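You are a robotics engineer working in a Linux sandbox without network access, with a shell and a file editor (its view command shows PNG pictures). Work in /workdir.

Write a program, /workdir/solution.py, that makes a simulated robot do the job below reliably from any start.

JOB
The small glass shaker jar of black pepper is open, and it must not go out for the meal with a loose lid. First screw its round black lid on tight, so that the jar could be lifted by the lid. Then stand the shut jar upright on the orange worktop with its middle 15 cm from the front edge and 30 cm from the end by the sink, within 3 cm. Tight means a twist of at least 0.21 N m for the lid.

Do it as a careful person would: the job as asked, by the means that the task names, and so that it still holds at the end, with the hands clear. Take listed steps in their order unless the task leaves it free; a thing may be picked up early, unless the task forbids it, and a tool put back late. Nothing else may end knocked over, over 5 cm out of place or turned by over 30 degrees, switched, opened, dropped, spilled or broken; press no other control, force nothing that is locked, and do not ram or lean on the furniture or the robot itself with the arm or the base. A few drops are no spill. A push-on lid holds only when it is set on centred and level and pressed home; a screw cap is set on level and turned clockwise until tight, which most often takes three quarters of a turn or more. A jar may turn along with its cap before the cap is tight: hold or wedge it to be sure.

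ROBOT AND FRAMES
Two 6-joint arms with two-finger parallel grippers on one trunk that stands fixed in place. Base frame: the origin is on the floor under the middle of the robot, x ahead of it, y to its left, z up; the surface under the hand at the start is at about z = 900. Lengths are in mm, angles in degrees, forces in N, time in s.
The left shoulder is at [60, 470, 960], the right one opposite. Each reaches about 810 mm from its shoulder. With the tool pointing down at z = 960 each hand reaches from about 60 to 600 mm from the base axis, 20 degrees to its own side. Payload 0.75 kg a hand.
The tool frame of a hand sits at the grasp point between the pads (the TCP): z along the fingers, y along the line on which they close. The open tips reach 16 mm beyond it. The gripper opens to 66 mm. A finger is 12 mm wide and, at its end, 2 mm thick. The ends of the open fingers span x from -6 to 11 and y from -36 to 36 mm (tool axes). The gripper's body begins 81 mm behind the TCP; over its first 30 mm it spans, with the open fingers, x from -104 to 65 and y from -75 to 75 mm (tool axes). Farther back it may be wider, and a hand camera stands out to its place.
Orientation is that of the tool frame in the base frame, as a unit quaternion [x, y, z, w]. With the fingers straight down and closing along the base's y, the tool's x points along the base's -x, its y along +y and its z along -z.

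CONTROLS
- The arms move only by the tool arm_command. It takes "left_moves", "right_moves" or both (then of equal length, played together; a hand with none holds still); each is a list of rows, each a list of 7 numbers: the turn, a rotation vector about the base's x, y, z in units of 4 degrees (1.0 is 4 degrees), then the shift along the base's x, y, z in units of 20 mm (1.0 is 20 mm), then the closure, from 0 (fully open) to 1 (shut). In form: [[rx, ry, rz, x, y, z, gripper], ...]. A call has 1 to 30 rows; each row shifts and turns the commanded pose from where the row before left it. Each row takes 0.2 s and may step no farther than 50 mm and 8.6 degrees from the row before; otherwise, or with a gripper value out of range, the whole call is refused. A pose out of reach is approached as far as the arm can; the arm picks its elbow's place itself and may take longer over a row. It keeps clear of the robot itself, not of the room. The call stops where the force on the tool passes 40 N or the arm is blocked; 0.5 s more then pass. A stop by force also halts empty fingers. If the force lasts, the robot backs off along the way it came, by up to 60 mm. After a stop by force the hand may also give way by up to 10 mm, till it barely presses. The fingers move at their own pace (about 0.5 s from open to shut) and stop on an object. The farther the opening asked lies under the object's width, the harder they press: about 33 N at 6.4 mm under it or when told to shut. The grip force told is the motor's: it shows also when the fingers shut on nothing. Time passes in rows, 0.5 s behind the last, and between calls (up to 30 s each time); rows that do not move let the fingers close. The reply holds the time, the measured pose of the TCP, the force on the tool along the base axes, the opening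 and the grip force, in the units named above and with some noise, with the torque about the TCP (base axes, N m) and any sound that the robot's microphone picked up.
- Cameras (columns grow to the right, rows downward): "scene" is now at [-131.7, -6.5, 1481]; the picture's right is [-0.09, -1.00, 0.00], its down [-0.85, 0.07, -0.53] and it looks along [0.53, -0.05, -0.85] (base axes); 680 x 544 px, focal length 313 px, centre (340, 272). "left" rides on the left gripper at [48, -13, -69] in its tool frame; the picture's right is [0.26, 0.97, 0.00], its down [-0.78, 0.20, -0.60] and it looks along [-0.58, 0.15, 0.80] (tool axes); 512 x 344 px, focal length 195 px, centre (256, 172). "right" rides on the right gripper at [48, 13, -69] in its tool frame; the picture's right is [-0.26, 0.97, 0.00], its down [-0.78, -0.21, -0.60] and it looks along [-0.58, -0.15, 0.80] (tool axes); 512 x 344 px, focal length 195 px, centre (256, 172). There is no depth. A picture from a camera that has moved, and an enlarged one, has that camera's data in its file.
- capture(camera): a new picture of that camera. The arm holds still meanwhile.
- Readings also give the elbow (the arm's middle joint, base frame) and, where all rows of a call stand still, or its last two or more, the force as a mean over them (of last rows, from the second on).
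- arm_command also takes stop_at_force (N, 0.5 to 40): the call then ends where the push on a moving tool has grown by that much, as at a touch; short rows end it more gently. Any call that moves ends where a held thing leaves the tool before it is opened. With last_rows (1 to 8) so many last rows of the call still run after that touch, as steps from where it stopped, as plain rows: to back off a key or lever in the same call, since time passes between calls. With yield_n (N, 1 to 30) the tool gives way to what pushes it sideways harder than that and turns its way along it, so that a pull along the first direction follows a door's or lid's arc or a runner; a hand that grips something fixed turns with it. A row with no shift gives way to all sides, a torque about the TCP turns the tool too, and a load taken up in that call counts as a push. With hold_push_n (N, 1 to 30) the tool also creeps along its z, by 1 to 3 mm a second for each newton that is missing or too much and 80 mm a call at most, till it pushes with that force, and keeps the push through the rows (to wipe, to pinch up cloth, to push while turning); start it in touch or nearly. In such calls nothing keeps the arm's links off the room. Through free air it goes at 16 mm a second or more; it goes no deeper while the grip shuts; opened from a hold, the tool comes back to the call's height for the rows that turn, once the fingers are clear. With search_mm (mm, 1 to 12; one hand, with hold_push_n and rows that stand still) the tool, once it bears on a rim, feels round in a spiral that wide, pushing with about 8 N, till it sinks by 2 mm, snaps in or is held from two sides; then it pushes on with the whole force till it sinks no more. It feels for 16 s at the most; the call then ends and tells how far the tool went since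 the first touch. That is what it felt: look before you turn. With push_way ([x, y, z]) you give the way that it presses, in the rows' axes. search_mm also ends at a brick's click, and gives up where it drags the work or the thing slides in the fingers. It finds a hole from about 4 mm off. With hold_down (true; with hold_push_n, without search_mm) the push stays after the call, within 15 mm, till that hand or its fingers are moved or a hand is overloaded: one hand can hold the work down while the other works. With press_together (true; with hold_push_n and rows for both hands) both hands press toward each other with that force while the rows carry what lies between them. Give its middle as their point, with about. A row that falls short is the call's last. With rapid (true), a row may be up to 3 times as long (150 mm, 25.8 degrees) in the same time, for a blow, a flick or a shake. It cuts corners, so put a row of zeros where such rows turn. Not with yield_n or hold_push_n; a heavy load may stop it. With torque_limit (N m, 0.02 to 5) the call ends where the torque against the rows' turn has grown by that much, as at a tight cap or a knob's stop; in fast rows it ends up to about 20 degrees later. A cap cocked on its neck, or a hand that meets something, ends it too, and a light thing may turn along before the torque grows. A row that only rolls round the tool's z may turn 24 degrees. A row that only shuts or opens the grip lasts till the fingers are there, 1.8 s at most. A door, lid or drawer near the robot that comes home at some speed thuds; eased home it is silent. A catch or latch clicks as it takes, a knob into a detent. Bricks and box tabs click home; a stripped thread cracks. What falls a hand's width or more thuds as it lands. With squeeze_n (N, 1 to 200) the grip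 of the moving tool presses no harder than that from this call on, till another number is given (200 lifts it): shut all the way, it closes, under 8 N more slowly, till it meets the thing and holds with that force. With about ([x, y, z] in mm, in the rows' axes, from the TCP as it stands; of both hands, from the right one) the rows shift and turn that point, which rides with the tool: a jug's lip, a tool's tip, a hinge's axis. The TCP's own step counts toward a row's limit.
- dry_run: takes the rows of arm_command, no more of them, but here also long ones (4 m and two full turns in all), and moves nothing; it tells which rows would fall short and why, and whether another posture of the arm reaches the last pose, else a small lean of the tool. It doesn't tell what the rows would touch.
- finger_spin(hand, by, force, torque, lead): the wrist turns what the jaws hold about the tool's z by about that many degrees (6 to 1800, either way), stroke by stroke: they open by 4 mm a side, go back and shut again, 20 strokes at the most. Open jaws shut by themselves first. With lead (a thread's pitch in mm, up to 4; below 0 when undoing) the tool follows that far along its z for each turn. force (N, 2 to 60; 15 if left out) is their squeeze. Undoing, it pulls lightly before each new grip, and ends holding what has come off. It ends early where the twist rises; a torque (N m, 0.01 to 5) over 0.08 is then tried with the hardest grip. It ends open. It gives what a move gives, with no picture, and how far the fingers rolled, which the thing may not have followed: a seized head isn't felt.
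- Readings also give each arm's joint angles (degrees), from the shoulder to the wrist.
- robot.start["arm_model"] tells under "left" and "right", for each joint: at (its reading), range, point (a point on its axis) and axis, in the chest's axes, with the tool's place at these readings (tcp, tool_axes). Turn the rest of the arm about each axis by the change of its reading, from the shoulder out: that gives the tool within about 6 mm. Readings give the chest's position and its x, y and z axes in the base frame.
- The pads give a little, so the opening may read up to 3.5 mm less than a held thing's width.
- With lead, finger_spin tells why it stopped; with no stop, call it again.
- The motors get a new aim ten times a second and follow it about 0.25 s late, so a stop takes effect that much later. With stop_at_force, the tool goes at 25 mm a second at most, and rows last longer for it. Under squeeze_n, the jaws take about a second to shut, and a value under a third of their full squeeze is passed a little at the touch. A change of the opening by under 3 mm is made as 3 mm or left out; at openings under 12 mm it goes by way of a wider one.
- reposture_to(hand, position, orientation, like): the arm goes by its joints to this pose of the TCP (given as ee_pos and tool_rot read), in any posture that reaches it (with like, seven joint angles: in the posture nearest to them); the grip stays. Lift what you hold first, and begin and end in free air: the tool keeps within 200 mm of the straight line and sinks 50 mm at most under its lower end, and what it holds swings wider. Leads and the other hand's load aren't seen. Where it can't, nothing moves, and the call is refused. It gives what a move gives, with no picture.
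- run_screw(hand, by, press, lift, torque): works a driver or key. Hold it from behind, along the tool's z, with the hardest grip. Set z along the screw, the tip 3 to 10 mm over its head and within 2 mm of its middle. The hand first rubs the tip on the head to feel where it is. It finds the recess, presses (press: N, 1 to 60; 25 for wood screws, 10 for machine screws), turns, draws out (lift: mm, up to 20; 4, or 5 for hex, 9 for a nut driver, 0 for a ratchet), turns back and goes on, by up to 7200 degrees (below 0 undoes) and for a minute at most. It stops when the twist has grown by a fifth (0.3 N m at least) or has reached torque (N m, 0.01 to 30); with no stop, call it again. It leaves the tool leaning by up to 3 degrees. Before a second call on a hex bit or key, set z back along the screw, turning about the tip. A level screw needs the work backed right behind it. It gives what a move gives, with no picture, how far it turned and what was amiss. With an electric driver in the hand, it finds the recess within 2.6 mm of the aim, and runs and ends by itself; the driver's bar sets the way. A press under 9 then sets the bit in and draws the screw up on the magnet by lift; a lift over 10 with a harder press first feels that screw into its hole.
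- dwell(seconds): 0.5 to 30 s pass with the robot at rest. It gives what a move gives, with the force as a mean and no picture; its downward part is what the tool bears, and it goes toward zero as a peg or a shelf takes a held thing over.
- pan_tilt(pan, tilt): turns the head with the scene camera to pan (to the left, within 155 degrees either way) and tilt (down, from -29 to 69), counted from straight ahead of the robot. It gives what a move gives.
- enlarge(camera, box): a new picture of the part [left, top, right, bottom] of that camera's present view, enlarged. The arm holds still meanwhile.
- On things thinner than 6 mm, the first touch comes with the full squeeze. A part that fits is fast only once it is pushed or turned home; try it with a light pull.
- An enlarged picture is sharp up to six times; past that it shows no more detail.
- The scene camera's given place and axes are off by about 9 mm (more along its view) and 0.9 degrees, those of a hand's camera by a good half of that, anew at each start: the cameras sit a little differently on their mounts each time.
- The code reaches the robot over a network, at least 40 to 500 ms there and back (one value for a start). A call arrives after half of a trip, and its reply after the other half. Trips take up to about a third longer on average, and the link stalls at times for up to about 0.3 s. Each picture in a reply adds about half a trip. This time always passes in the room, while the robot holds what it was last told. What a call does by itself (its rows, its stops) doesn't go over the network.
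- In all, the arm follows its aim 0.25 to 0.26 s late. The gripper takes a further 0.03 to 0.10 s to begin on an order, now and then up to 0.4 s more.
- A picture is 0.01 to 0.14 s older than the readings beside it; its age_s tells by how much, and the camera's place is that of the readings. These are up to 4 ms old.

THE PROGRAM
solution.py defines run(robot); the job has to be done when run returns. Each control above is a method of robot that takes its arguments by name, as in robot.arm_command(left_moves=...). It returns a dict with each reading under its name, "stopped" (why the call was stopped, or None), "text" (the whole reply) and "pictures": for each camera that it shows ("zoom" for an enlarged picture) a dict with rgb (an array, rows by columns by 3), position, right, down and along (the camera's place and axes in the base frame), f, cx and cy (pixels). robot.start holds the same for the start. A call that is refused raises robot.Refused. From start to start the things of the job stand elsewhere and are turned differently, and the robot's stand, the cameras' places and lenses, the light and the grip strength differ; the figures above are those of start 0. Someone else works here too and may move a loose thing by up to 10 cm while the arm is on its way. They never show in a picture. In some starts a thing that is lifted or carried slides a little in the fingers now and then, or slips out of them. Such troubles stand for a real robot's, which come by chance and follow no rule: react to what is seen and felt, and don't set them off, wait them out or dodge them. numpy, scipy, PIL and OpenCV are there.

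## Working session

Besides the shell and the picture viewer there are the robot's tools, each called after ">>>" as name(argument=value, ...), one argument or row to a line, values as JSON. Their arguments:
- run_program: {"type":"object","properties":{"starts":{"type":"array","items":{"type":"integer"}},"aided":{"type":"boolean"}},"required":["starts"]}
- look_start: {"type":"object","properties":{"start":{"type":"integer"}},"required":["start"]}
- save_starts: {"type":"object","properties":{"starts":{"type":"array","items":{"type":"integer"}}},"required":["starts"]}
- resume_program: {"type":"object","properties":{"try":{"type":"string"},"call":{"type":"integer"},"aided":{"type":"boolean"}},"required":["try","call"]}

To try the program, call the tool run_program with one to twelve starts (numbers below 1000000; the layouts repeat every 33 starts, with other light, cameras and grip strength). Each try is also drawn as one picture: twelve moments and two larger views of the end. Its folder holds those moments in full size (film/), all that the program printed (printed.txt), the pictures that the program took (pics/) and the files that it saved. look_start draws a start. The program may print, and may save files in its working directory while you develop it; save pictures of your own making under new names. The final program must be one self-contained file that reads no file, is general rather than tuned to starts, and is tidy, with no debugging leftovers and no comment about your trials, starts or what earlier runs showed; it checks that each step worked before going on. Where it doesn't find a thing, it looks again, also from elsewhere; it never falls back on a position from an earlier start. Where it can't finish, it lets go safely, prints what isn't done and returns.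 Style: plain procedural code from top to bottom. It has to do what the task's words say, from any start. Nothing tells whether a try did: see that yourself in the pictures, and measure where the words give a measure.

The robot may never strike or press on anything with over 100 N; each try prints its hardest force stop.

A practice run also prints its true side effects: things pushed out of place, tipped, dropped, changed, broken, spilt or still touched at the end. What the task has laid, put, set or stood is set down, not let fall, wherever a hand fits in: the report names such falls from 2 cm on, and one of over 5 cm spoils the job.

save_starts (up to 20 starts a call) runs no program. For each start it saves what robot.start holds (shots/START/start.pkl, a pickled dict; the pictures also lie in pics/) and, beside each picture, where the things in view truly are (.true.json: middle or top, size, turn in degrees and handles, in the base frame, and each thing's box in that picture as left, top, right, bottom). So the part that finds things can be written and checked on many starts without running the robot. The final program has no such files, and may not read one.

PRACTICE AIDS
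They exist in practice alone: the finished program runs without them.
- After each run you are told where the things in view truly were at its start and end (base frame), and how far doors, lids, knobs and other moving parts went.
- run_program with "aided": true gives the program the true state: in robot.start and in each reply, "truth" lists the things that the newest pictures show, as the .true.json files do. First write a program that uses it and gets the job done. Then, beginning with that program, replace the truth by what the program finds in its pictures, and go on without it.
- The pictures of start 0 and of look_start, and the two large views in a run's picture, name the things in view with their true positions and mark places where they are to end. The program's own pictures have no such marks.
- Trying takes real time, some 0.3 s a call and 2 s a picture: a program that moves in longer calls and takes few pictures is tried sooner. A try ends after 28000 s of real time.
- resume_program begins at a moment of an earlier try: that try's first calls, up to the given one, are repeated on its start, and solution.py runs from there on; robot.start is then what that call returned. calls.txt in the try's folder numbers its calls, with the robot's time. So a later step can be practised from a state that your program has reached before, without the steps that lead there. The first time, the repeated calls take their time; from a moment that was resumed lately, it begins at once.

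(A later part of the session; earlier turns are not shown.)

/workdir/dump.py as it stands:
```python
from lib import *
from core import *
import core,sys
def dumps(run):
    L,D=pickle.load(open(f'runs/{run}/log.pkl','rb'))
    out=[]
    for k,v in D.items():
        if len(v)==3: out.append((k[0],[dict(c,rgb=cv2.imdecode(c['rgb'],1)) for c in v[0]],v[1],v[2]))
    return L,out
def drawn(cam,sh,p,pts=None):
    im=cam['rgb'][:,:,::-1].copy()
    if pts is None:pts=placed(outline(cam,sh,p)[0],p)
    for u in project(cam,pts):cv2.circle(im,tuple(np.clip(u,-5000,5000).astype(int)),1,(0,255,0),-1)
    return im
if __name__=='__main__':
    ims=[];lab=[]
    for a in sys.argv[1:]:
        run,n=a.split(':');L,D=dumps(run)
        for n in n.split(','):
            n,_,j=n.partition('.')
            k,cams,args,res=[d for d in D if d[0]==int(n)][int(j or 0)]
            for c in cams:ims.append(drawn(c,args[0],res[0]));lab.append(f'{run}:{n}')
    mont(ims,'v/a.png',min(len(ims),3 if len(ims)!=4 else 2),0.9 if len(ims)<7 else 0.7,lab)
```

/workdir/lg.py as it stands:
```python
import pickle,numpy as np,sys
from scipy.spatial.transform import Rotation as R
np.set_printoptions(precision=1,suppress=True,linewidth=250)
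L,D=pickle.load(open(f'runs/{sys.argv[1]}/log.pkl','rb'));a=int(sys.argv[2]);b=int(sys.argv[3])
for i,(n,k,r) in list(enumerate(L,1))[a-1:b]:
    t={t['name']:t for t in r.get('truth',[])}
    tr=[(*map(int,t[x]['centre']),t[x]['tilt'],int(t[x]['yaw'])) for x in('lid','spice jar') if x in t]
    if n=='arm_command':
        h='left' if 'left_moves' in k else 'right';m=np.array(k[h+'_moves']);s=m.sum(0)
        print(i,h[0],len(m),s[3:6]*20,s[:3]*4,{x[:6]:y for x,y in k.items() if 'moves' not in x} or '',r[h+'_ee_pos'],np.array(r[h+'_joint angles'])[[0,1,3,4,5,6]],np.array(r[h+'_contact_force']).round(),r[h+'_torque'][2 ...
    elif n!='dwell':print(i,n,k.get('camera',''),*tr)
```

>>> run_program(
  starts=[13,45,15,19,20,22,23,25,27,28,29,31],
  aided=true,
)

```text
start 13: the program ran to its end; ended at 601 s after 464 calls; force stops 3, the hardest at 40 N; side effects: none; picture: runs/031_start13/film.png
truly, at the start (base frame, mm): spice jar middle [404.0, 139.0, 950.0], turned 118.0 degrees; right end of the worktop top [710.0, 30.0, 900.0], turned -90.0 degrees; lid middle [380.0, 19.0, 909.0], turned -90.0 degrees; top right unit drawer middle [543.0, -50.0, 780.0], slid to 0.0 (shut 0.0, open 475.0); mixing bowl middle [710.0, 120.0, 950.0], turned -90.0 degrees
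truly, at the end (base frame, mm): spice jar middle [390.0, 113.0, 950.0], turned 52.0 degrees; right end of the worktop top [710.0, 30.0, 900.0], turned -90.0 degrees; lid middle [390.0, 113.0, 995.0], turned -30.0 degrees; olive bowl middle [640.0, 560.0, 920.0], turned -90.0 degrees; steel cup middle [659.0, 491.0, 916.0], turned -90.0 degrees; anchovy dish middle [629.0, 665.0, 911.0], turned -90.0 degrees; anchovy fillet middle [629.0, 659.0, 912.0], turned -93.0 degrees; mint bowl middle [713.0, 537.0, 920.0], turned -90.0 degrees; mayonnaise bowl middle [694.0, 615.0, 923.0], turned -90.0 degrees
truly, parts that move: top right unit drawer slides from 0 (shut) to 475 (open) mm: 0 at the start, 0 to 0 on the way, 0 at the end; second right unit drawer slides from 0 (shut) to 475 (open) mm: 0 at the start, 0 to 0 on the way, 0 at the end
190    # 190 arm_command ['stopped in row 2 (left hand): the force on the tool passed its limit at 40 N (the readings are from after the stop); the commanded pose is now the measured one']
190 Letting go and looking again: the left hand was stopped while it turned the lid
250    # 250 arm_command ['stopped in row 2 (left hand): the force on the tool passed its limit at 40 N (the readings are from after the stop); the commanded pose is now the measured one']
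250 Letting go and looking again: the left hand was stopped while it turned the lid
286    # 286 arm_command ['stopped in row 2 (left hand): the force on the tool passed its limit at 40 N (the readings are from after the stop); the commanded pose is now the measured one']
286 Letting go and looking again: the left hand was stopped while it turned the lid
459 Letting go and looking again: the lid does not come tight
464 56, in f
    r=g(*a,**k);x=''
  File "solution.py", line 947, in screw_lid
    raise Trouble("the lid does not come tight")
<run_path>.Trouble: the lid does not come tight

During handling of the above exception, another exception occurred:

Traceback (most recent call last):
  File "solution.py", line 1077, in run
    try: main(Spy(robot))
         ~~~~^^^^^^^^^^^^
  File "solution.py", line 1017, in run
    let_go(rig)
    ~~~~~~^^^^^
  File "solution.py", line 1074, in let_go
    if NLG[0]>=4:raise RuntimeError('dev cap')
                 ^^^^^^^^^^^^^^^^^^^^^^^^^^^^^
RuntimeError: dev cap

start 45: the program ran to its end; ended at 324 s after 279 calls; force stops 0; side effects: none; picture: runs/031_start45/film.png
truly, at the start (base frame, mm): spice jar middle [425.0, 175.0, 950.0], turned -64.0 degrees; right end of the worktop top [710.0, -120.0, 900.0], turned -90.0 degrees; lid middle [380.0, 69.0, 909.0], turned -90.0 degrees; steel cup middle [659.0, 341.0, 916.0], turned -90.0 degrees; top right unit drawer middle [543.0, -200.0, 780.0], slid to 0.0 (shut 0.0, open 475.0); olive bowl middle [640.0, 410.0, 920.0], turned -90.0 degrees
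truly, at the end (base frame, mm): spice jar middle [446.0, -150.0, 950.0], turned -93.0 degrees; right end of the worktop top [710.0, -120.0, 900.0], turned -90.0 degrees; lid middle [446.0, -150.0, 995.0], turned -82.0 degrees; anchovy dish middle [629.0, 515.0, 911.0], turned -90.0 degrees; anchovy fillet middle [629.0, 509.0, 912.0], turned -93.0 degrees; olive bowl middle [640.0, 410.0, 920.0], turned -90.0 degrees; gherkin bowl middle [635.0, 593.0, 920.0], turned -90.0 degrees; garlic dish middle [700.0, 509.0, 956.0], turned -90.0 degrees; steel cup middle [659.0, 341.0, 916.0], turned -90.0 degrees; mayonnaise bowl middle [694.0, 465.0, 923.0], turned -90.0 degrees; chilli sauce dish middle [692.0, 594.0, 957.0], turned -90.0 degrees; onion bowl middle [701.0, 553.0, 923.0], turned -90.0 degrees
truly, parts that move: top right unit drawer slides from 0 (shut) to 475 (open) mm: 0 at the start, 0 to 0 on the way, 0 at the end; second right unit drawer slides from 0 (shut) to 475 (open) mm: 0 at the start, 0 to 0 on the way, 0 at the end
279 Done: the lid is tight and the jar stands at its place.

start 15: the program ran to its end; ended at 287 s after 270 calls; force stops 0; side effects: none; picture: runs/031_start15/film.png
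truly, at the start (base frame, mm): spice jar middle [462.0, 160.0, 950.0], turned -92.0 degrees; right end of the worktop top [710.0, -20.0, 900.0], turned -90.0 degrees; lid middle [380.0, 108.0, 909.0], turned -90.0 degrees; top right unit drawer middle [543.0, -100.0, 780.0], slid to 0.0 (shut 0.0, open 475.0); steel cup middle [659.0, 441.0, 916.0], turned -90.0 degrees; olive bowl middle [640.0, 510.0, 920.0], turned -90.0 degrees
truly, at the end (base frame, mm): spice jar middle [448.0, -43.0, 950.0], turned -108.0 degrees; right end of the worktop top [710.0, -20.0, 900.0], turned -90.0 degrees; olive bowl middle [640.0, 510.0, 920.0], turned -90.0 degrees; anchovy dish middle [629.0, 615.0, 911.0], turned -90.0 degrees; anchovy fillet middle [629.0, 609.0, 912.0], turned -93.0 degrees; steel cup middle [659.0, 441.0, 916.0], turned -90.0 degrees
truly, parts that move: top right unit drawer slides from 0 (shut) to 475 (open) mm: 0 at the start, 0 to 0 on the way, 0 at the end; second right unit drawer slides from 0 (shut) to 475 (open) mm: 0 at the start, 0 to 0 on the way, 0 at the end
270 Done: the lid is tight and the jar stands at its place.

start 19: the program ran to its end; ended at 333 s after 254 calls; force stops 0; side effects: none; picture: runs/031_start19/film.png
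truly, at the start (base frame, mm): spice jar middle [364.0, 298.0, 950.0], turned 4.0 degrees; right end of the worktop top [710.0, 30.0, 900.0], turned -90.0 degrees; olive middle [629.0, 559.0, 927.0], turned -82.0 degrees; olive middle [643.0, 537.0, 931.0], turned 0.0 degrees; olive middle [639.0, 579.0, 926.0], turned -11.0 degrees; olive bowl middle [640.0, 560.0, 920.0], turned -90.0 degrees; steel cup middle [659.0, 491.0, 916.0], turned -90.0 degrees; lid middle [380.0, 107.0, 909.0], turned -90.0 degrees; olive middle [648.0, 562.0, 921.0], turned -96.0 degrees; olive middle [661.0, 558.0, 926.0], turned -92.0 degrees; anchovy fillet middle [615.0, 660.0, 912.0], turned -91.0 degrees; anchovy fillet middle [634.0, 656.0, 914.0], turned -90.0 degrees; anchovy dish middle [629.0, 665.0, 911.0], turned -90.0 degrees; anchovy fillet middle [629.0, 659.0, 912.0], turned -93.0 degrees; anchovy fillet middle [624.0, 676.0, 914.0], turned -90.0 degrees
truly, at the end (base frame, mm): spice jar middle [450.0, -3.0, 950.0], turned -13.0 degrees; right end of the worktop top [710.0, 30.0, 900.0], turned -90.0 degrees; olive middle [639.0, 579.0, 926.0], turned -11.0 degrees; olive bowl middle [640.0, 560.0, 920.0], turned -90.0 degrees; steel cup middle [659.0, 491.0, 916.0], turned -90.0 degrees; olive middle [661.0, 558.0, 926.0], turned -92.0 degrees; anchovy dish middle [629.0, 665.0, 911.0], turned -90.0 degrees; anchovy fillet middle [629.0, 659.0, 912.0], turned -93.0 degrees
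truly, parts that move: top right unit drawer slides from 0 (shut) to 475 (open) mm: 0 at the start, 0 to 0 on the way, 0 at the end; second right unit drawer slides from 0 (shut) to 475 (open) mm: 0 at the start, 0 to 0 on the way, 0 at the end
254 Done: the lid is tight and the jar stands at its place.

start 20: the program ran to its end; ended at 351 s after 310 calls; force stops 0; side effects: none; picture: runs/031_start20/film.png
truly, at the start (base frame, mm): spice jar middle [416.0, 153.0, 950.0], turned 90.0 degrees; right end of the worktop top [760.0, -70.0, 900.0], turned -90.0 degrees; lid middle [430.0, 24.0, 909.0], turned -90.0 degrees
truly, at the end (base frame, mm): spice jar middle [497.0, -98.0, 950.0], turned 73.0 degrees; right end of the worktop top [760.0, -70.0, 900.0], turned -90.0 degrees; lid middle [497.0, -98.0, 995.0], turned -22.0 degrees; olive bowl middle [690.0, 460.0, 920.0], turned -90.0 degrees; anchovy dish middle [679.0, 565.0, 911.0], turned -90.0 degrees
truly, parts that move: top right unit drawer slides from 0 (shut) to 475 (open) mm: 0 at the start, 0 to 0 on the way, 0 at the end; second right unit drawer slides from 0 (shut) to 475 (open) mm: 0 at the start, 0 to 0 on the way, 0 at the end
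310 Done: the lid is tight and the jar stands at its place.

start 22: the program ran to its end; ended at 263 s after 251 calls; force stops 0; side effects: none; picture: runs/031_start22/film.png
truly, at the start (base frame, mm): spice jar middle [353.0, 222.0, 950.0], turned -116.0 degrees; right end of the worktop top [660.0, 30.0, 900.0], turned -90.0 degrees; lid middle [330.0, 100.0, 909.0], turned -90.0 degrees; steel cup middle [609.0, 491.0, 916.0], turned -90.0 degrees; olive middle [580.0, 559.0, 927.0], turned -82.0 degrees; top right unit drawer middle [493.0, -50.0, 780.0], slid to 0.0 (shut 0.0, open 475.0); olive bowl middle [590.0, 560.0, 920.0], turned -90.0 degrees; olive middle [589.0, 578.0, 926.0], turned -11.0 degrees; olive middle [599.0, 562.0, 921.0], turned -96.0 degrees; fork middle [620.0, -35.0, 911.0], turned -2.0 degrees; olive middle [611.0, 558.0, 926.0], turned -93.0 degrees; spoon middle [620.0, -85.0, 909.0], turned 3.0 degrees; wooden spoon middle [665.0, 305.0, 908.0], turned 10.0 degrees; mixing bowl middle [660.0, 120.0, 950.0], turned -90.0 degrees; mint bowl middle [663.0, 537.0, 920.0], turned -90.0 degrees
truly, at the end (base frame, mm): spice jar middle [398.0, -2.0, 950.0], turned -129.0 degrees; right end of the worktop top [660.0, 30.0, 900.0], turned -90.0 degrees; olive middle [589.0, 578.0, 926.0], turned -11.0 degrees; olive bowl middle [590.0, 560.0, 920.0], turned -90.0 degrees; steel cup middle [609.0, 491.0, 916.0], turned -90.0 degrees; olive middle [611.0, 558.0, 926.0], turned -93.0 degrees; anchovy dish middle [579.0, 665.0, 911.0], turned -90.0 degrees; anchovy fillet middle [579.0, 659.0, 912.0], turned -93.0 degrees; mint bowl middle [663.0, 537.0, 920.0], turned -90.0 degrees; mayonnaise bowl middle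 [644.0, 615.0, 923.0], turned -90.0 degrees; garlic dish middle [650.0, 659.0, 956.0], turned -90.0 degrees; gherkin bowl middle [585.0, 743.0, 920.0], turned -90.0 degrees
truly, parts that move: top right unit drawer slides from 0 (shut) to 475 (open) mm: 0 at the start, 0 to 0 on the way, 0 at the end; second right unit drawer slides from 0 (shut) to 475 (open) mm: 0 at the start, 0 to 0 on the way, 0 at the end
251 Done: the lid is tight and the jar stands at its place.

start 23: the program ran to its end; ended at 290 s after 257 calls; force stops 0; side effects: none; picture: runs/031_start23/film.png
truly, at the start (base frame, mm): spice jar middle [348.0, 238.0, 950.0], turned 101.0 degrees; right end of the worktop top [660.0, 30.0, 900.0], turned -90.0 degrees; lid middle [330.0, 153.0, 909.0], turned -90.0 degrees; olive middle [593.0, 537.0, 931.0], turned 0.0 degrees; steel cup middle [609.0, 491.0, 916.0], turned -90.0 degrees; olive middle [579.0, 559.0, 927.0], turned -82.0 degrees; olive bowl middle [590.0, 560.0, 920.0], turned -90.0 degrees; olive middle [589.0, 579.0, 926.0], turned -11.0 degrees; olive middle [598.0, 562.0, 921.0], turned -96.0 degrees; olive middle [611.0, 558.0, 926.0], turned -92.0 degrees; wooden spoon middle [665.0, 305.0, 908.0], turned 10.0 degrees; mint bowl middle [663.0, 537.0, 920.0], turned -90.0 degrees; mixing bowl middle [660.0, 120.0, 950.0], turned -90.0 degrees; anchovy fillet middle [579.0, 659.0, 912.0], turned -93.0 degrees; anchovy dish middle [579.0, 665.0, 911.0], turned -90.0 degrees; mayonnaise bowl middle [644.0, 615.0, 923.0], turned -90.0 degrees
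truly, at the end (base frame, mm): spice jar middle [400.0, -2.0, 950.0], turned 80.0 degrees; right end of the worktop top [660.0, 30.0, 900.0], turned -90.0 degrees; olive middle [589.0, 579.0, 926.0], turned -11.0 degrees; olive bowl middle [590.0, 560.0, 920.0], turned -90.0 degrees; steel cup middle [609.0, 491.0, 916.0], turned -90.0 degrees; olive middle [611.0, 558.0, 926.0], turned -92.0 degrees; anchovy dish middle [579.0, 665.0, 911.0], turned -90.0 degrees; anchovy fillet middle [579.0, 659.0, 912.0], turned -93.0 degrees; mint bowl middle [663.0, 537.0, 920.0], turned -90.0 degrees; mayonnaise bowl middle [644.0, 615.0, 923.0], turned -90.0 degrees; garlic dish middle [650.0, 660.0, 956.0], turned -90.0 degrees; gherkin bowl middle [585.0, 743.0, 920.0], turned -90.0 degrees
truly, parts that move: top right unit drawer slides from 0 (shut) to 475 (open) mm: 0 at the start, 0 to 0 on the way, 0 at the end; second right unit drawer slides from 0 (shut) to 475 (open) mm: 0 at the start, 0 to 0 on the way, 0 at the end
257 Done: the lid is tight and the jar stands at its place.

start 25: the program ran to its end; ended at 554 s after 331 calls; force stops 0; side effects: spice jar tipped; picture: runs/031_start25/film.png
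truly, at the start (base frame, mm): spice jar middle [325.0, 143.0, 950.0], turned -32.0 degrees; right end of the worktop top [660.0, 30.0, 900.0], turned -90.0 degrees; lid middle [292.0, 50.0, 909.0], turned -90.0 degrees; top right unit drawer middle [493.0, -50.0, 780.0], slid to 0.0 (shut 0.0, open 475.0); fork middle [620.0, -35.0, 911.0], turned -2.0 degrees; mixing bowl middle [660.0, 120.0, 950.0], turned -90.0 degrees; spoon middle [620.0, -85.0, 909.0], turned 3.0 degrees
truly, at the end (base frame, mm): spice jar middle [394.0, 27.0, 922.0], turned 36.0 degrees; right end of the worktop top [660.0, 30.0, 900.0], turned -90.0 degrees; olive middle [589.0, 579.0, 926.0], turned -11.0 degrees; olive bowl middle [590.0, 560.0, 920.0], turned -90.0 degrees; steel cup middle [609.0, 491.0, 916.0], turned -90.0 degrees; anchovy dish middle [579.0, 665.0, 911.0], turned -90.0 degrees; anchovy fillet middle [579.0, 659.0, 912.0], turned -93.0 degrees; mint bowl middle [663.0, 537.0, 920.0], turned -90.0 degrees; mayonnaise bowl middle [644.0, 615.0, 923.0], turned -90.0 degrees; garlic dish middle [650.0, 660.0, 956.0], turned -90.0 degrees; gherkin bowl middle [585.0, 743.0, 920.0], turned -90.0 degrees
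truly, parts that move: top right unit drawer slides from 0 (shut) to 475 (open) mm: 0 at the start, 0 to 0 on the way, 0 at the end; second right unit drawer slides from 0 (shut) to 475 (open) mm: 0 at the start, 0 to 0 on the way, 0 at the end
240 Letting go and looking again: the jar was not found standing on the worktop
269 Letting go and looking again: the jar was not found standing on the worktop
298 Letting go and looking again: the jar was not found standing on the worktop
327 Letting go and looking again: the jar was not found standing on the worktop
331 e "solution.py", line 601, in find_jar
    raise Trouble("the jar was not found standing on the worktop")
<run_path>.Trouble: the jar was not found standing on the worktop

During handling of the above exception, another exception occurred:

Traceback (most recent call last):
  File "solution.py", line 1077, in run
    try: main(Spy(robot))
         ~~~~^^^^^^^^^^^^
  File "solution.py", line 1017, in run
    let_go(rig)
    ~~~~~~^^^^^
  File "solution.py", line 1074, in let_go
    if NLG[0]>=4:raise RuntimeError('dev cap')
                 ^^^^^^^^^^^^^^^^^^^^^^^^^^^^^
RuntimeError: dev cap

start 27: the program ran to its end; ended at 293 s after 271 calls; force stops 0; side effects: none; picture: runs/031_start27/film.png
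truly, at the start (base frame, mm): spice jar middle [376.0, 227.0, 950.0], turned -148.0 degrees; right end of the worktop top [660.0, -20.0, 900.0], turned -90.0 degrees; lid middle [330.0, 103.0, 909.0], turned -90.0 degrees; steel cup middle [609.0, 441.0, 916.0], turned -90.0 degrees; olive middle [579.0, 509.0, 927.0], turned -82.0 degrees; wooden spoon middle [665.0, 255.0, 908.0], turned 10.0 degrees; olive bowl middle [590.0, 510.0, 920.0], turned -90.0 degrees; mixing bowl middle [660.0, 70.0, 950.0], turned -90.0 degrees; olive middle [589.0, 529.0, 926.0], turned -11.0 degrees; mint bowl middle [663.0, 487.0, 920.0], turned -90.0 degrees
truly, at the end (base frame, mm): spice jar middle [398.0, -51.0, 950.0], turned -160.0 degrees; right end of the worktop top [660.0, -20.0, 900.0], turned -90.0 degrees; olive middle [589.0, 529.0, 926.0], turned -11.0 degrees; olive bowl middle [590.0, 510.0, 920.0], turned -90.0 degrees; olive middle [611.0, 508.0, 926.0], turned -92.0 degrees; steel cup middle [609.0, 441.0, 916.0], turned -90.0 degrees; anchovy dish middle [579.0, 615.0, 911.0], turned -90.0 degrees; anchovy fillet middle [579.0, 609.0, 912.0], turned -93.0 degrees; garlic dish middle [650.0, 610.0, 956.0], turned -90.0 degrees; mayonnaise bowl middle [644.0, 565.0, 923.0], turned -90.0 degrees; gherkin bowl middle [585.0, 693.0, 920.0], turned -90.0 degrees; mint bowl middle [663.0, 487.0, 920.0], turned -90.0 degrees
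truly, parts that move: top right unit drawer slides from 0 (shut) to 475 (open) mm: 0 at the start, 0 to 0 on the way, 0 at the end; second right unit drawer slides from 0 (shut) to 475 (open) mm: 0 at the start, 0 to 0 on the way, 0 at the end
271 Done: the lid is tight and the jar stands at its place.

start 28: the program ran to its end; ended at 342 s after 261 calls; force stops 0; side effects: none; picture: runs/031_start28/film.png
truly, at the start (base frame, mm): spice jar middle [351.0, 157.0, 950.0], turned 25.0 degrees; right end of the worktop top [710.0, -20.0, 900.0], turned -90.0 degrees; lid middle [427.0, 0.0, 909.0], turned -90.0 degrees; top right unit drawer middle [543.0, -100.0, 780.0], slid to 0.0 (shut 0.0, open 475.0)
truly, at the end (base frame, mm): spice jar middle [451.0, -50.0, 950.0], turned 5.0 degrees; right end of the worktop top [710.0, -20.0, 900.0], turned -90.0 degrees; olive bowl middle [640.0, 510.0, 920.0], turned -90.0 degrees; steel cup middle [659.0, 441.0, 916.0], turned -90.0 degrees; anchovy dish middle [629.0, 615.0, 911.0], turned -90.0 degrees; anchovy fillet middle [629.0, 609.0, 912.0], turned -93.0 degrees; mayonnaise bowl middle [694.0, 565.0, 923.0], turned -90.0 degrees; gherkin bowl middle [635.0, 693.0, 920.0], turned -90.0 degrees; garlic dish middle [700.0, 610.0, 956.0], turned -90.0 degrees
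truly, parts that move: top right unit drawer slides from 0 (shut) to 475 (open) mm: 0 at the start, 0 to 0 on the way, 0 at the end; second right unit drawer slides from 0 (shut) to 475 (open) mm: 0 at the start, 0 to 0 on the way, 0 at the end
261 Done: the lid is tight and the jar stands at its place.

start 29: the program ran to its end; ended at 257 s after 252 calls; force stops 0; side effects: none; picture: runs/031_start29/film.png
truly, at the start (base frame, mm): spice jar middle [400.0, 232.0, 950.0], turned 0.0 degrees; right end of the worktop top [660.0, 30.0, 900.0], turned -90.0 degrees; lid middle [330.0, 140.0, 909.0], turned -90.0 degrees; mixing bowl middle [660.0, 120.0, 950.0], turned -90.0 degrees; steel cup middle [609.0, 491.0, 916.0], turned -90.0 degrees; wooden spoon middle [665.0, 305.0, 908.0], turned 10.0 degrees; olive bowl middle [590.0, 560.0, 920.0], turned -90.0 degrees
truly, at the end (base frame, mm): spice jar middle [399.0, -1.0, 950.0], turned -18.0 degrees; right end of the worktop top [660.0, 30.0, 900.0], turned -90.0 degrees; olive middle [589.0, 579.0, 926.0], turned -11.0 degrees; olive bowl middle [590.0, 560.0, 920.0], turned -90.0 degrees; steel cup middle [609.0, 491.0, 916.0], turned -90.0 degrees; olive middle [611.0, 558.0, 926.0], turned -92.0 degrees; anchovy dish middle [579.0, 665.0, 911.0], turned -90.0 degrees; anchovy fillet middle [579.0, 659.0, 912.0], turned -93.0 degrees; mint bowl middle [663.0, 537.0, 920.0], turned -90.0 degrees; mayonnaise bowl middle [644.0, 615.0, 923.0], turned -90.0 degrees; garlic dish middle [650.0, 660.0, 956.0], turned -90.0 degrees; gherkin bowl middle [585.0, 743.0, 920.0], turned -90.0 degrees
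truly, parts that move: top right unit drawer slides from 0 (shut) to 475 (open) mm: 0 at the start, 0 to 0 on the way, 0 at the end; second right unit drawer slides from 0 (shut) to 475 (open) mm: 0 at the start, 0 to 0 on the way, 0 at the end
252 Done: the lid is tight and the jar stands at its place.

start 31: the program ran to its end; ended at 305 s after 257 calls; force stops 0; side effects: none; picture: runs/031_start31/film.png
truly, at the start (base frame, mm): spice jar middle [469.0, 282.0, 950.0], turned 26.0 degrees; right end of the worktop top [710.0, 80.0, 900.0], turned -90.0 degrees; lid middle [346.0, 100.0, 909.0], turned -90.0 degrees
truly, at the end (base frame, mm): spice jar middle [449.0, 48.0, 950.0], turned -1.0 degrees; right end of the worktop top [710.0, 80.0, 900.0], turned -90.0 degrees; olive bowl middle [640.0, 610.0, 920.0], turned -90.0 degrees; olive middle [639.0, 629.0, 926.0], turned -11.0 degrees; steel cup middle [659.0, 541.0, 916.0], turned -90.0 degrees
truly, parts that move: top right unit drawer slides from 0 (shut) to 475 (open) mm: 0 at the start, 0 to 0 on the way, 0 at the end; second right unit drawer slides from 0 (shut) to 475 (open) mm: 0 at the start, 0 to 0 on the way, 0 at the end; crank handle turns from 0 (shut) to 360 (open) degrees: -0 at the start, -0 to -0 on the way, -0 at the end
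257 Done: the lid is tight and the jar stands at its place.
```

```bash
cd /workdir && python3 ev.py 028
```

```text
(no output)
```

```bash
cd /workdir && python3 ev.py 031 | cut -c1-170; grep -A60 ">> carry_jar" runs/031_start25/notes.txt | cut -c1-220 | head -24; a=$(grep ">> carry_jar" runs/031_start25/notes.txt | head -1 | cut -d' ' -f1); python3 lg.py 031_start25 $((a-3)) $((a+38)) | cut -c1-240
```

```text
031_start13 464 err [-60. 113.] lidz 995.0 maxtilt 2 F40 tw [] low [' [-0.6  0.2 -3.9]'] FAIL
      190 Letting go and looking again: the left hand was stopped while it turned the lid
      224 SLID lid [-0.3 -0.1 -4.4] tilt 0
      250 Letting go and looking again: the left hand was stopped while it turned the lid
      286 Letting go and looking again: the left hand was stopped while it turned the lid
      317 SLID lid [ 1.2 -0.3 -3.3] tilt 0
      319 SLID lid [-0.2 -1.  -3.9] tilt 0
      459 Letting go and looking again: the lid does not come tight
          if NLG[0]>=4:raise RuntimeError('dev cap')
031_start15 270 err [-2.  7.] lidz 995.0 maxtilt 1 F32 tw [['0.37', '0.45', '0.47']] low [' [-0.5  0.6 -5.1]'] DONE
031_start19 254 err [ 0. -3.] lidz 995.0 maxtilt 2 F31 tw [['0.40', '0.47', '0.46']] low [' [ 0.1  0.1 -3.7]'] DONE
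      90 SLID spice jar [ 0.2 -0.2 11.9] tilt 0
031_start20 310 err [-3.  2.] lidz 995.0 maxtilt 1 F34 tw [['0.31', '0.42', '0.46']] low [' [-0.7  0.6 -4.1]'] DONE
      190 SLID spice jar [14.6  0.4 13. ] tilt 1
031_start22 251 err [-2. -2.] lidz 995.0 maxtilt 1 F27 tw [['0.30', '0.42', '0.44']] low [' [-0.3 -0.4 -3.5]'] DONE
031_start23 257 err [ 0. -2.] lidz 995.0 maxtilt 1 F30 tw [['0.34', '0.40', '0.47']] low [' [-0.6 -0.1 -3. ]'] DONE
      46 SLID lid [-3.8 -0.7 -0.3] tilt 3
031_start25 331 err [-6. 27.] lidz 922.0 maxtilt 90 F31 tw [['0.41', '0.43', '0.46']] low [' [-0.3 -0.2 -6.4]'] FAIL
      204 SLID spice jar [-1.9  0.1 21.1] tilt 52
      211 FELL spice jar [383.  42. 945.]->[394.  27. 922.] tilt 90
      240 Letting go and looking again: the jar was not found standing on the worktop
      269 Letting go and looking again: the jar was not found standing on the worktop
      298 Letting go and looking again: the jar was not found standing on the worktop
      327 Letting go and looking again: the jar was not found standing on the worktop
          if NLG[0]>=4:raise RuntimeError('dev cap')
031_start27 271 err [-2. -1.] lidz 995.0 maxtilt 3 F23 tw [['0.35', '0.43', '0.43']] low [' [-0.1  0.4 -3.1]'] DONE
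      238 SLID spice jar [ 4.5 -0.2  4.8] tilt 2
031_start28 261 err [1. 0.] lidz 994.0 maxtilt 1 F34 tw [['0.33', '0.43', '0.48'], ['0.81', '0.51']] low [' [-1.  -0.1 -3.5]'] DONE
      190 SLID spice jar [ 0.4  0.5 -3.7] tilt 0
031_start29 252 err [-1. -1.] lidz 995.0 maxtilt 1 F28 tw [['0.38', '0.43', '0.49']] low [' [-0.4  0.2 -0.7]'] DONE
      46 SLID lid [ 3.6 -0.7 -0.1] tilt 2
031_start31 257 err [-1. -2.] lidz 994.0 maxtilt 1 F26 tw [['0.41', '0.49', '0.49']] low [' [-1.1  0.1 -4.1]'] DONE
      226 SLID spice jar [ 1.6 -0.4  5.3] tilt 0
031_start45 279 err [-4.  0.] lidz 995.0 maxtilt 1 F36 tw [['0.38', '0.45', '0.45']] low [' [-0.1  0.  -2. ]'] DONE
      52 SLID lid [ 3.6 -0.7  0.4] tilt 2
195 >> carry_jar  left [394.4  -3.  900. ] R[ 11.3 -16.  -53.8]
198    take_fix  left -> view84 ([316.  138.8 959.6] R[ 12.  -15.1 -53.9] [-0.4 -0.3  0.8] [-0.1 -0.2 -0.1])
199    fit_round [view84 view0] BODY [315.3 140.4 910.1] (3 4 4 0) [0.3 0.1] -> ([316.8 138.  908.9  -0.5  -0.2   1. ] 0.58) [ 1.5 -2.3 -1.2] 1.000 [(321, 143, 1006, 0, -16), (321, 144, 961, 0, -35)]
199    fit_round [view84 view0] BODY [315.3 140.4 901.1] (3 4 4 0) [0.3 0.1] -> ([314.6 139.1 902.    0.4   1.5   1. ] 0.43) [-0.7 -1.2  0.9] 1.000 [(321, 143, 1006, 0, -16), (321, 144, 961, 0, -35)]
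199    fit_round [view84 view0] BODY [315.3 140.4 892.1] (3 4 4 0) [0.3 0.1] -> ([314.5 139.  901.7   0.4   1.9   1. ] 0.46) [-0.8 -1.3  9.6] 1.000 [(321, 143, 1006, 0, -16), (321, 144, 961, 0, -35)]
199    check_hold  left BODY [view84 view0] R[ 12.2 -15.4 -53.8] -> R[ 12.2 -15.4 -53.8] 
202    take_fix  left -> view97 ([342.4  94.9 970.7] R[ 11.7 -16.2 -53.7] [ 0.  -0.8  0.2] [ 0.   0.1 -0.1])
203    fit_round [view97 view0] BODY [343.   93.2 920. ] (3 4 4 0) [-0.7  0.2] -> ([341.1  94.9 924.6   0.    1.7   1. ] 0.48) [-1.9  1.7  4.7] 1.000 [(347, 100, 1016, 1, -16), (347, 100, 972, 1, -35)]
203    fit_round [view97 view0] BODY [343.   93.2 911. ] (3 4 4 0) [-0.7  0.2] -> ([340.9  94.3 913.   -0.5   1.7   1. ] 0.46) [-2.1  1.1  2.1] 1.000 [(347, 100, 1016, 1, -16), (347, 100, 972, 1, -35)]
203    fit_round [view97 view0] BODY [343.   93.2 902. ] (3 4 4 0) [-0.7  0.2] -> ([342.3  91.6 901.8  -4.7  -1.1   1. ] 0.28) [-0.8 -1.6 -0.1] 1.000 [(347, 100, 1016, 1, -16), (347, 100, 972, 1, -35)]
203    check_hold  left BODY [view97 view0] R[ 11.9 -15.6 -53.8] -> R[ 11.9 -15.6 -53.8] 
206    take_fix  left -> view131 ([373.8  45.1 962.9] R[ 12.  -15.9 -53.7] [ 0.3 -0.4 -0.6] [ 0.1  0.1 -0.1])
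207    fit_round [view131 view0] BODY [373.   45.6 916.9] (3 4 4 0) [-0.1 -0.5] -> ([376.9  46.8 916.3  -2.4  -2.9   1. ] 0.19) [ 3.9  1.2 -0.6] 1.000 [(404, 14, 972, 53, -3), (383, 43, 945, 53, -26)]
207    fit_round [view131 view0] BODY [373.   45.6 907.9] (3 4 4 0) [-0.1 -0.5] -> ([367.7  50.4 909.    3.4   7.6   1. ] 0.26) [-5.3  4.8  1.1] 1.000 [(404, 14, 972, 53, -3), (383, 43, 945, 53, -26)]
207    fit_round [view131 view0] BODY [373.   45.6 898.9] (3 4 4 0) [-0.1 -0.5] -> ([367.9  48.  892.7  -2.    3.7   1. ] 0.38) [-5.   2.4 -6.2] 1.000 [(404, 14, 972, 53, -3), (383, 43, 945, 53, -26)]
207    check_hold  left BODY [view131 view0] R[ 11.6 -15.8 -53.8] -> R[ 11.6 -15.8 -53.8] 
207    carry_jar  left [394.4  -3.  900. ] R[ 11.3 -16.  -53.8] -> None 
210    touch_down  left -> None [368.3  46.8 892.5]
211    set_grip  left 47 -> 46.90 
212    set_grip  left 66.00 -> 65.90 
215    move_jar  [314.6 138.9 900. ] SHUT [394.4  -3.  900. ] -> None 
215 >> find  [JAR CAPPED SHUT] 0.42
219    take_fix  left -> view359 ([ 373.5  229.6 1072. ] R[ -1.7  -1.  -57.3] [ 0.5 -0.7 -0. ] [-0.   0.  -0.2])
220    fit_round [view359] JAR [519.6 289.9 900. ] (5 0 0 0.00) -> ([517.8 289.5 900.    0.    0.    1. ] 0.07) [-1.8 -0.5  0. ] 1.000 [(420, -9, 922, 90, 36), (394, 27, 922, 90, 36)]
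192 l 1 [4.3 4.9 2.7] [ 0.5 -0.3  0.8]  [325.2, 150.8, 940.6] [ 50.5   4.5 109.7  -0.7  48.8  -6.6] [ 2. -3. -4.] 0.0 65.9 (322, 144, 995, 0, -15) (322, 144, 950, 0, -34) 
193 l 1 [-0.2 -6.1  6. ] [-0.9 -0.7 -0.6]  [325.4, 148.9, 942.9] [ 50.7   4.5 109.2  -0.9  49.2  -6.5] [-0.  3. -9.] -0.02 65.9 (322, 144, 995, 0, -15) (322, 144, 950, 0, -34) 
194 l 3 [0. 0. 0.] [0. 0. 0.] {'squeez': 10} [325.3, 148.0, 944.3] [ 50.9   4.4 109.1  -1.2  49.2  -6.3] [ 5. -3. -0.] 0.03 42.0 (321, 143, 995, 0, -16) (321, 143, 950, 0, -35) 
195 l 3 [0. 0. 0.] [0. 0. 0.] {'squeez': 200} [325.0, 147.6, 944.5] [ 51.1   4.4 109.1  -1.4  49.1  -6.1] [ 6. -4. -0.] -0.02 41.4 (321, 143, 995, 0, -16) (321, 143, 950, 0, -35) 
196 l 4 [ 0.5  0.4 15. ] [ 0.  -0.  -0.2]  [324.7, 149.0, 953.8] [ 51.    3.7 107.9  -1.4  51.4  -6.3] [ -0.   0. -11.] 0.01 41.4 (321, 144, 1004, 0, -16) (321, 144, 960, 0, -35) 
198 capture left (321, 143, 1005, 0, -16) (321, 144, 961, 0, -35)
199 enlarge scene (321, 143, 1006, 0, -16) (321, 144, 961, 0, -35)
200 l 6 [ 24.4 -46.8  -2.6] [ 0.3  1.1 -0.1]  [350.9, 105.1, 965.1] [51.7 11.5 95.3 -0.7 55.3 -6.1] [-10.  13.  -6.] 0.0 41.4 (347, 101, 1016, 1, -16) (347, 100, 971, 1, -35) 
202 capture left (347, 100, 1016, 1, -16) (347, 100, 972, 1, -35)
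203 enlarge scene (347, 100, 1016, 1, -16) (347, 100, 972, 1, -35)
204 l 6 [ 28.1 -50.4  -9.6] [ 0.8 -0.4 -0.9]  [381.8, 55.0, 957.9] [52.7 22.8 79.8 -1.7 59.6 -5.6] [-9. 16. -2.] 0.01 41.0 (403, 15, 973, 52, -3) (383, 44, 945, 52, -26) 
206 capture left (404, 14, 972, 53, -3) (383, 43, 945, 53, -26)
207 enlarge scene (404, 14, 972, 53, -3) (383, 43, 945, 53, -26)
208 l 1 [ 0.  0. -2.] [0. 0. 0.]  [382.0, 54.1, 957.6] [52.8 23.  79.5 -1.7 59.7 -5.6] [-7. 12.  2.] 0.02 41.0 (404, 14, 972, 53, -3) (383, 43, 945, 53, -26) 
209 l 1 [ 0.  0. -2.] [0. 0. 0.]  [382.4, 53.5, 957.4] [52.8 23.1 79.5 -1.7 59.6 -5.6] [-0.  4.  7.] 0.02 41.0 (404, 13, 971, 53, -2) (383, 43, 945, 53, -25) 
210 l 1 [0. 0. 4.] [0. 0. 0.]  [382.4, 53.3, 957.3] [52.8 23.1 79.4 -1.7 59.6 -5.6] [-6. 10. -1.] -0.01 41.0 (404, 13, 971, 54, -2) (383, 42, 945, 54, -25) 
211 l 3 [0. 0. 0.] [0. 0. 0.] {'squeez': 200} [380.9, 53.0, 956.3] [53.  23.2 79.4 -1.6 59.8 -5.6] [-7. 10. -2.] -0.02 46.9 (420, -9, 922, 90, 36) (394, 27, 922, 90, 36) 
212 l 3 [0. 0. 0.] [0. 0. 0.] {'squeez': 200} [381.0, 52.7, 956.1] [53.  23.3 79.4 -1.6 59.7 -5.6] [0. 0. 4.] -0.03 65.9 (420, -9, 922, 90, 36) (394, 27, 922, 90, 36) 
213 l 7 [-12.5  16.3  67.3] [-1.1 -0.5 -0.2]  [367.3, 68.6, 1003.9] [53.  18.1 78.  -1.3 67.2 -6. ] [  0.   1. -10.] -0.01 65.9 (420, -9, 922, 90, 36) (394, 27, 922, 90, 36) 
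214 l 3 [ 5.2  3.1 70.9] [-0.4 -0.8  1.2]  [373.4, 67.2, 1084.9] [52.7 18.2 62.6 -1.6 80.6 -5.7] [ -7.   8. -10.] 0.0 65.9 (420, -9, 922, 90, 36) (394, 27, 922, 90, 36) 
215 l 12 [-53.8 411.7  39.6] [ 5.2 16.6 79.9]  [323.9, 478.7, 1134.0] [  1.6 -17.5  94.2  -4.7 101.8  21.8] [8. 0. 2.] -0.05 65.9 (394, 27, 922, 90, 36) 
216 capture scene (394, 27, 922, 90, 36)
217 l 9 [  64.1 -241.1  -64.7] [ -2.6   7.5 -61.4]  [381.7, 239.1, 1070.4] [35.8  9.6 75.9 -0.2 98.  -3.5] [-14.  11. -10.] 0.04 65.9 (420, -9, 922, 90, 36) (394, 27, 922, 90, 36) 
219 capture left (420, -9, 922, 90, 36) (394, 27, 922, 90, 36)
220 l 9 [-63.5 240.4  58. ] [ 2.5 -4.3 60.3]  [324.1, 478.3, 1128.0] [  0.5 -16.   94.   -3.1 103.1  19.6] [13. -0.  7.] -0.01 65.9 (394, 27, 922, 90, 36) 
221 l 6 [123.4 -91.5 -58.9] [ -2.2   3.2 -36.5]  [438.0, 391.9, 1069.4] [12.2  7.4 78.9 -1.1 96.9 -3.6] [-15.   4.  -7.] 0.05 65.9 (394, 27, 922, 90, 36) 
223 capture left (394, 27, 922, 90, 36)
224 l 6 [-121.6   84.    60. ] [ 2.  -2.1 36.9]  [329.4, 470.7, 1125.8] [  1.7 -14.4  92.9  -2.5 103.8  21.1] [13. -2.  6.] -0.04 65.9 (394, 27, 922, 90, 36) 
225 l 13 [  58.9 -364.3  -55.9] [ -6.5  -7.3 -72.8]  [379.4, 112.3, 1072.6] [47.5 20.1 60.5  1.7 92.4 -3.6] [-14.  16. -12.] 0.01 65.9 (420, -9, 922, 90, 36) (394, 27, 922, 90, 36) 
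227 capture left (420, -9, 922, 90, 36) (394, 27, 922, 90, 36)
228 l 11 [-60.6 367.5  54.1] [ 6.1  4.7 72.7]  [327.1, 473.7, 1123.5] [  2.  -16.3  95.1  -3.8 101.4  21.4] [11. -0.  5.] 0.03 65.9 (394, 27, 922, 90, 36) 
229 r 13 [ 67.6 357.3 -92.6] [  4.4 -13.7  15.9]  [379.8, -118.4, 1066.8] [48.5 16.6 67.1 -1.9 86.4  6.6] [-11. -14.  -6.] 0.01 65.9 (420, -9, 922, 90, 36) (394, 27, 922, 90, 36) 
231 capture right (420, -9, 922, 90, 36) (394, 27, 922, 90, 36)
232 r 10 [ -68.1 -348.3   64.7] [ -2.4  10.1 -22.7]  [316.2, -459.5, 1129.9] [  0.5 -17.5  94.9   2.5 103.5 -17.9] [9. 0. 2.] -0.04 65.9 (394, 27, 922, 90, 36) 
233 r 16 [127.1 443.  -60. ] [ 14.  -28.1  23.6]  [437.7, -20.4, 1070.2] [51.5 26.7 55.7 -4.8 67.   8.6] [-11. -14.  -5.] 0.02 65.9 (420, -9, 922, 90, 36) (394, 27, 922, 90, 36) 
```

```bash
cd /workdir && grep -n "BODY" runs/031_start20/notes.txt | cut -c1-200 | head -12; python3 dump.py 031_start25:203,207 031_start19:89,93
```

```text
12:25    fit_round [view0] BODY [414.1 142.5 900. ] (6 0 0 0) -> ([412.6 142.2 900.    0.    0.    1. ] 0.70) [-1.5 -0.2  0. ] 1.000 [(430, 24, 909, 0, -90), (416, 153, 950, 0, 90)]
51:80    fit_round [view0] BODY [414.7 142.6 900. ] (6 0 0 0) -> ([414.1 142.7 900.    0.    0.    1. ] 0.53) [-0.6  0.1  0. ] 1.000 [(416, 153, 997, 0, -97), (416, 153, 950, 0, 90)]
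88:169    fit_round [view0] BODY [413.  141.4 900. ] (6 0 0 0) -> ([412.  141.1 900.    0.    0.    1. ] 0.63) [-1.  -0.4  0. ] 1.000 [(414, 152, 995, 0, -5), (414, 152, 950, 0, 90)]
101:189    fit_round [view228 view0] BODY [414.2 140.7 912.4] (3 4 4 0) [0.4 0.4] -> ([413.2 142.  914.3   1.4   1.3   1. ] 0.52) [-0.9  1.4  1.8] 1.000 [(416, 151, 1007, 1, -4), (415, 151, 963, 1, 91
102:189    fit_round [view228 view0] BODY [414.2 140.7 903.4] (3 4 4 0) [0.4 0.4] -> ([412.6 142.3 904.1   2.4   2.5   1. ] 0.32) [-1.5  1.6  0.6] 1.000 [(416, 151, 1007, 1, -4), (415, 151, 963, 1, 91
103:189    fit_round [view228 view0] BODY [414.2 140.7 894.4] (3 4 4 0) [0.4 0.4] -> ([415.7 140.5 894.5  -2.1  -4.    1. ] 0.29) [ 1.5 -0.2  0.1] 1.000 [(416, 151, 1007, 1, -4), (415, 151, 963, 1, 91
104:189    check_hold  left BODY [view228 view0] R[ 20.9 -19.7 -49.6] -> R[ 20.9 -19.7 -49.6] 
106:193    fit_round [view223 view0] BODY [432.7  81.2 921.5] (3 4 4 0) [-0.7 -0.6] -> ([428.5  86.8 913.3   1.2  -0.8   1. ] 0.42) [-4.2  5.6 -8.1] 1.000 [(431, 96, 995, 1, -11), (431, 96, 950, 1, 84
107:193    fit_round [view223 view0] BODY [432.7  81.2 912.5] (3 4 4 0) [-0.7 -0.6] -> ([428.6  86.8 911.5   1.   -1.    1. ] 0.42) [-4.1  5.6 -1. ] 1.000 [(431, 96, 995, 1, -11), (431, 96, 950, 1, 84
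108:193    fit_round [view223 view0] BODY [432.7  81.2 903.5] (3 4 4 0) [-0.7 -0.6] -> ([431.   85.7 898.1  -0.6  -3.5   1. ] 0.61) [-1.7  4.5 -5.3] 1.000 [(431, 96, 995, 1, -11), (431, 96, 950, 1, 84
109:193    check_hold  left BODY [view223 view0] R[ 20.  -20.6 -49.6] -> R[ 20.  -20.6 -49.6] 
120:204    fit_round [view0] BODY [429.1  85.4 900. ] (6 0 0 0) -> ([428.2  85.7 900.    0.    0.    1. ] 0.57) [-0.9  0.3  0. ] 1.000 [(431, 96, 995, 0, -11), (431, 96, 950, 0, 84)]Traceback (most recent call last):
  File "/workdir/dump.py", line 21, in <module>
    k,cams,args,res=[d for d in D if d[0]==int(n)][int(j or 0)]
                    ~~~~~~~~~~~~~~~~~~~~~~~~~~~~~~^^^^^^^^^^^^^
IndexError: list index out of range
```

View /workdir/v/a.png

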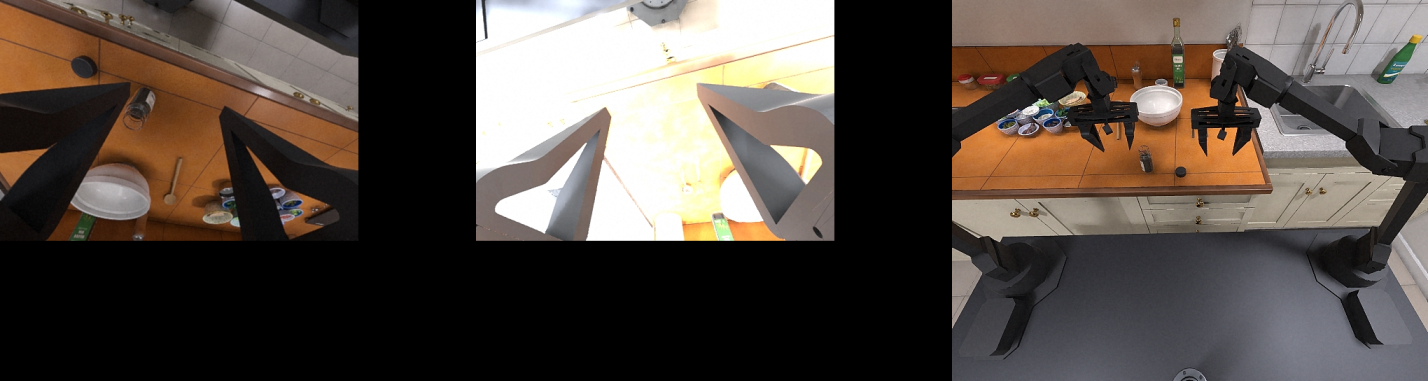

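```bash
cd /workdir && python3 dump.py 031_start25:203,207 031_start20:189,193.2; python3 lg.py 031_start20 186 197 | cut -c1-230; python3 lg.py 031_start19 86 99 | cut -c1-230;  python3 lg.py 027_start11 89 100 | cut -c1-230
```

```text
186 l 4 [ 2.7 -1.5 19.6] [-0.3 -0.3  0.3]  [415.5, 150.9, 963.1] [ 41.1   7.5 105.1   3.2  36.6  -4.4] [ -0.   1. -11.] 0.06 41.0 (415, 151, 1006, 1, -4) (415, 152, 961, 1, 91) 
188 capture left (416, 151, 1007, 1, -4) (415, 152, 962, 1, 91)
189 enlarge scene (416, 151, 1007, 1, -4) (415, 151, 963, 1, 91)
190 l 7 [ 17.3 -60.9  -9.3] [ 0.4  0.5 -3.3]  [435.1, 91.6, 970.8] [44.5 16.1 91.9  3.  39.6 -3.9] [-12.  13.  -4.] 0.01 41.0 (431, 96, 995, 1, -11) (431, 97, 950, 1, 84) 
192 capture left (431, 96, 995, 1, -11) (431, 96, 950, 1, 84)
193 enlarge scene (431, 96, 995, 1, -11) (431, 96, 950, 1, 84)
194 l 1 [ 0.  0. -2.] [0. 0. 0.]  [435.2, 91.1, 971.0] [44.6 16.2 91.7  3.  39.7 -3.9] [-5.  6.  3.] -0.04 41.0 (431, 95, 995, 1, -11) (431, 96, 950, 1, 84) 
195 l 1 [ 0.  0. -2.] [0. 0. 0.]  [435.6, 90.4, 970.8] [44.6 16.2 91.7  3.1 39.5 -4. ] [-5.  6.  4.] -0.02 41.0 (431, 95, 995, 1, -11) (431, 95, 950, 1, 84) 
196 l 1 [0. 0. 4.] [0. 0. 0.]  [435.6, 90.4, 970.8] [44.6 16.2 91.7  3.1 39.5 -4. ] [-8.  8. -2.] 0.04 41.0 (431, 95, 995, 1, -11) (431, 95, 950, 1, 84) 
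197 l 3 [0. 0. 0.] [0. 0. 0.] {'squeez': 200} [434.8, 90.3, 970.8] [44.7 16.2 91.6  2.9 39.8 -3.8] [-9.  9. -3.] 0.02 47.2 (431, 96, 995, 0, -11) (431, 96, 950, 0, 84) 
86 l 6 [ -0.7   0.2 -75.4] [0.1 0.1 0. ]  [366.3, 305.2, 949.3] [ 29.4   3.7 107.2  -2.   72.4  -1.5] [ 2. -2.  7.] 0.0 66.0 (364, 298, 997, 0, -80) (364, 298, 950, 0, 4) 
87 l 1 [-1.2 -2.7 -1.4] [-0.   0.1 -1.3]  [366.7, 304.1, 946.9] [ 29.4   3.9 107.3  -1.8  71.9  -2.4] [ 1. -0.  6.] 0.06 66.0 (364, 298, 997, 0, -80) (364, 298, 950, 0, 4) 
88 l 3 [0. 0. 0.] [0. 0. 0.] {'squeez': 10} [365.9, 303.6, 944.5] [ 29.6   4.2 107.4  -1.9  71.8  -2.5] [-1.  0.  3.] -0.08 42.7 (364, 297, 998, 0, -81) (364, 297, 950, 0, 3) 
89 l 3 [0. 0. 0.] [0. 0. 0.] {'squeez': 200} [366.0, 303.6, 944.4] [ 29.6   4.2 107.4  -1.9  71.8  -2.5] [ 7. -3. 11.] 0.05 42.2 (363, 297, 998, 0, -81) (363, 297, 950, 0, 3) 
90 l 4 [ 2.9 -0.8 26.1] [-0.7 -1.3  0.1]  [366.7, 303.0, 956.3] [ 29.6   4.  105.4  -1.8  74.7  -2.3] [ -0.   1. -10.] 0.01 43.0 (364, 297, 998, 0, -79) (363, 297, 950, 0, 5) 
92 capture left (363, 297, 998, 0, -79) (363, 297, 951, 0, 5)
93 enlarge scene (363, 297, 998, 0, -79) (363, 297, 951, 0, 5)
94 l 3 [3.7 5.5 8.4] [-0.4 -0.6  0.1]  [369.0, 306.6, 964.4] [ 28.9   3.3 104.7  -1.9  75.7  -3.1] [ -0.  -2. -12.] 0.06 42.2 (365, 302, 1005, 1, -79) (365, 301, 958, 1, 5) 
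95 l 6 [ -2.1 -57.5  -6.4] [ 0.1  1.2 -6.7]  [367.6, 253.5, 968.4] [35.8  7.3 98.6 -1.2 76.9 -2.9] [-11.   9.  -4.] -0.01 42.2 (363, 248, 1010, 2, -85) (363, 247, 962, 2, -1) 
97 capture left (363, 247, 1010, 2, -85) (363, 246, 962, 2, -1)
98 enlarge scene (363, 247, 1010, 1, -85) (364, 246, 963, 1, -1)
99 l 6 [ -2.3 -54.8  -0.3] [ 1.1  0.1 -6.9]  [366.2, 198.2, 968.1] [42.4 13.9 89.5 -1.8 80.2 -2.8] [-12.  11.  -6.] 0.04 42.2 (361, 192, 1009, 1, -92) (361, 192, 962, 1, -8) 
89 l 4 [ 2.  -1.5 18.9] [-0.1 -0.3 -0.1]  [388.5, 277.2, 958.4] [ 29.7   6.5 101.6   1.4  71.2  -3.1] [ -1.   0. -10.] 0.01 42.1 (392, 280, 1009, 1, -133) (391, 280, 962, 1, -33) 
91 capture left (392, 279, 1010, 1, -133) (391, 280, 962, 1, -33)
92 enlarge scene (392, 279, 1010, 1, -133) (391, 280, 963, 1, -33)
93 l 5 [-16.2 -47.   -7.9] [-0.  -0.3 -7. ]  [373.5, 232.2, 964.5] [36.7  7.1 99.6  1.  70.4 -2.8] [-12.  10.  -4.] 0.0 41.8 (376, 234, 998, 2, -143) (377, 235, 950, 2, -44) 
95 capture left (377, 233, 998, 2, -144) (377, 234, 950, 2, -44)
96 enlarge scene (377, 233, 998, 2, -144) (377, 234, 951, 2, -44)
97 l 4 [-4.1 -0.8 23.4] [-0.2  0.8 -0.1]  [369.8, 230.4, 974.5] [36.9  7.3 97.3  1.7 74.3 -2.8] [ -2.   1. -10.] -0.02 41.8 (373, 232, 1008, 2, -144) (373, 233, 960, 2, -44) 
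98 l 5 [-11.8 -43.9  -3. ] [ 1.  -0.4 -7.1]  [357.8, 187.3, 981.4] [43.2  9.9 92.4  0.6 75.7 -3.3] [-12.  12.  -5.] 0.07 41.0 (363, 189, 1014, 1, -154) (363, 190, 967, 1, -55) 
100 capture left (363, 188, 1015, 1, -155) (363, 189, 968, 1, -55)
```

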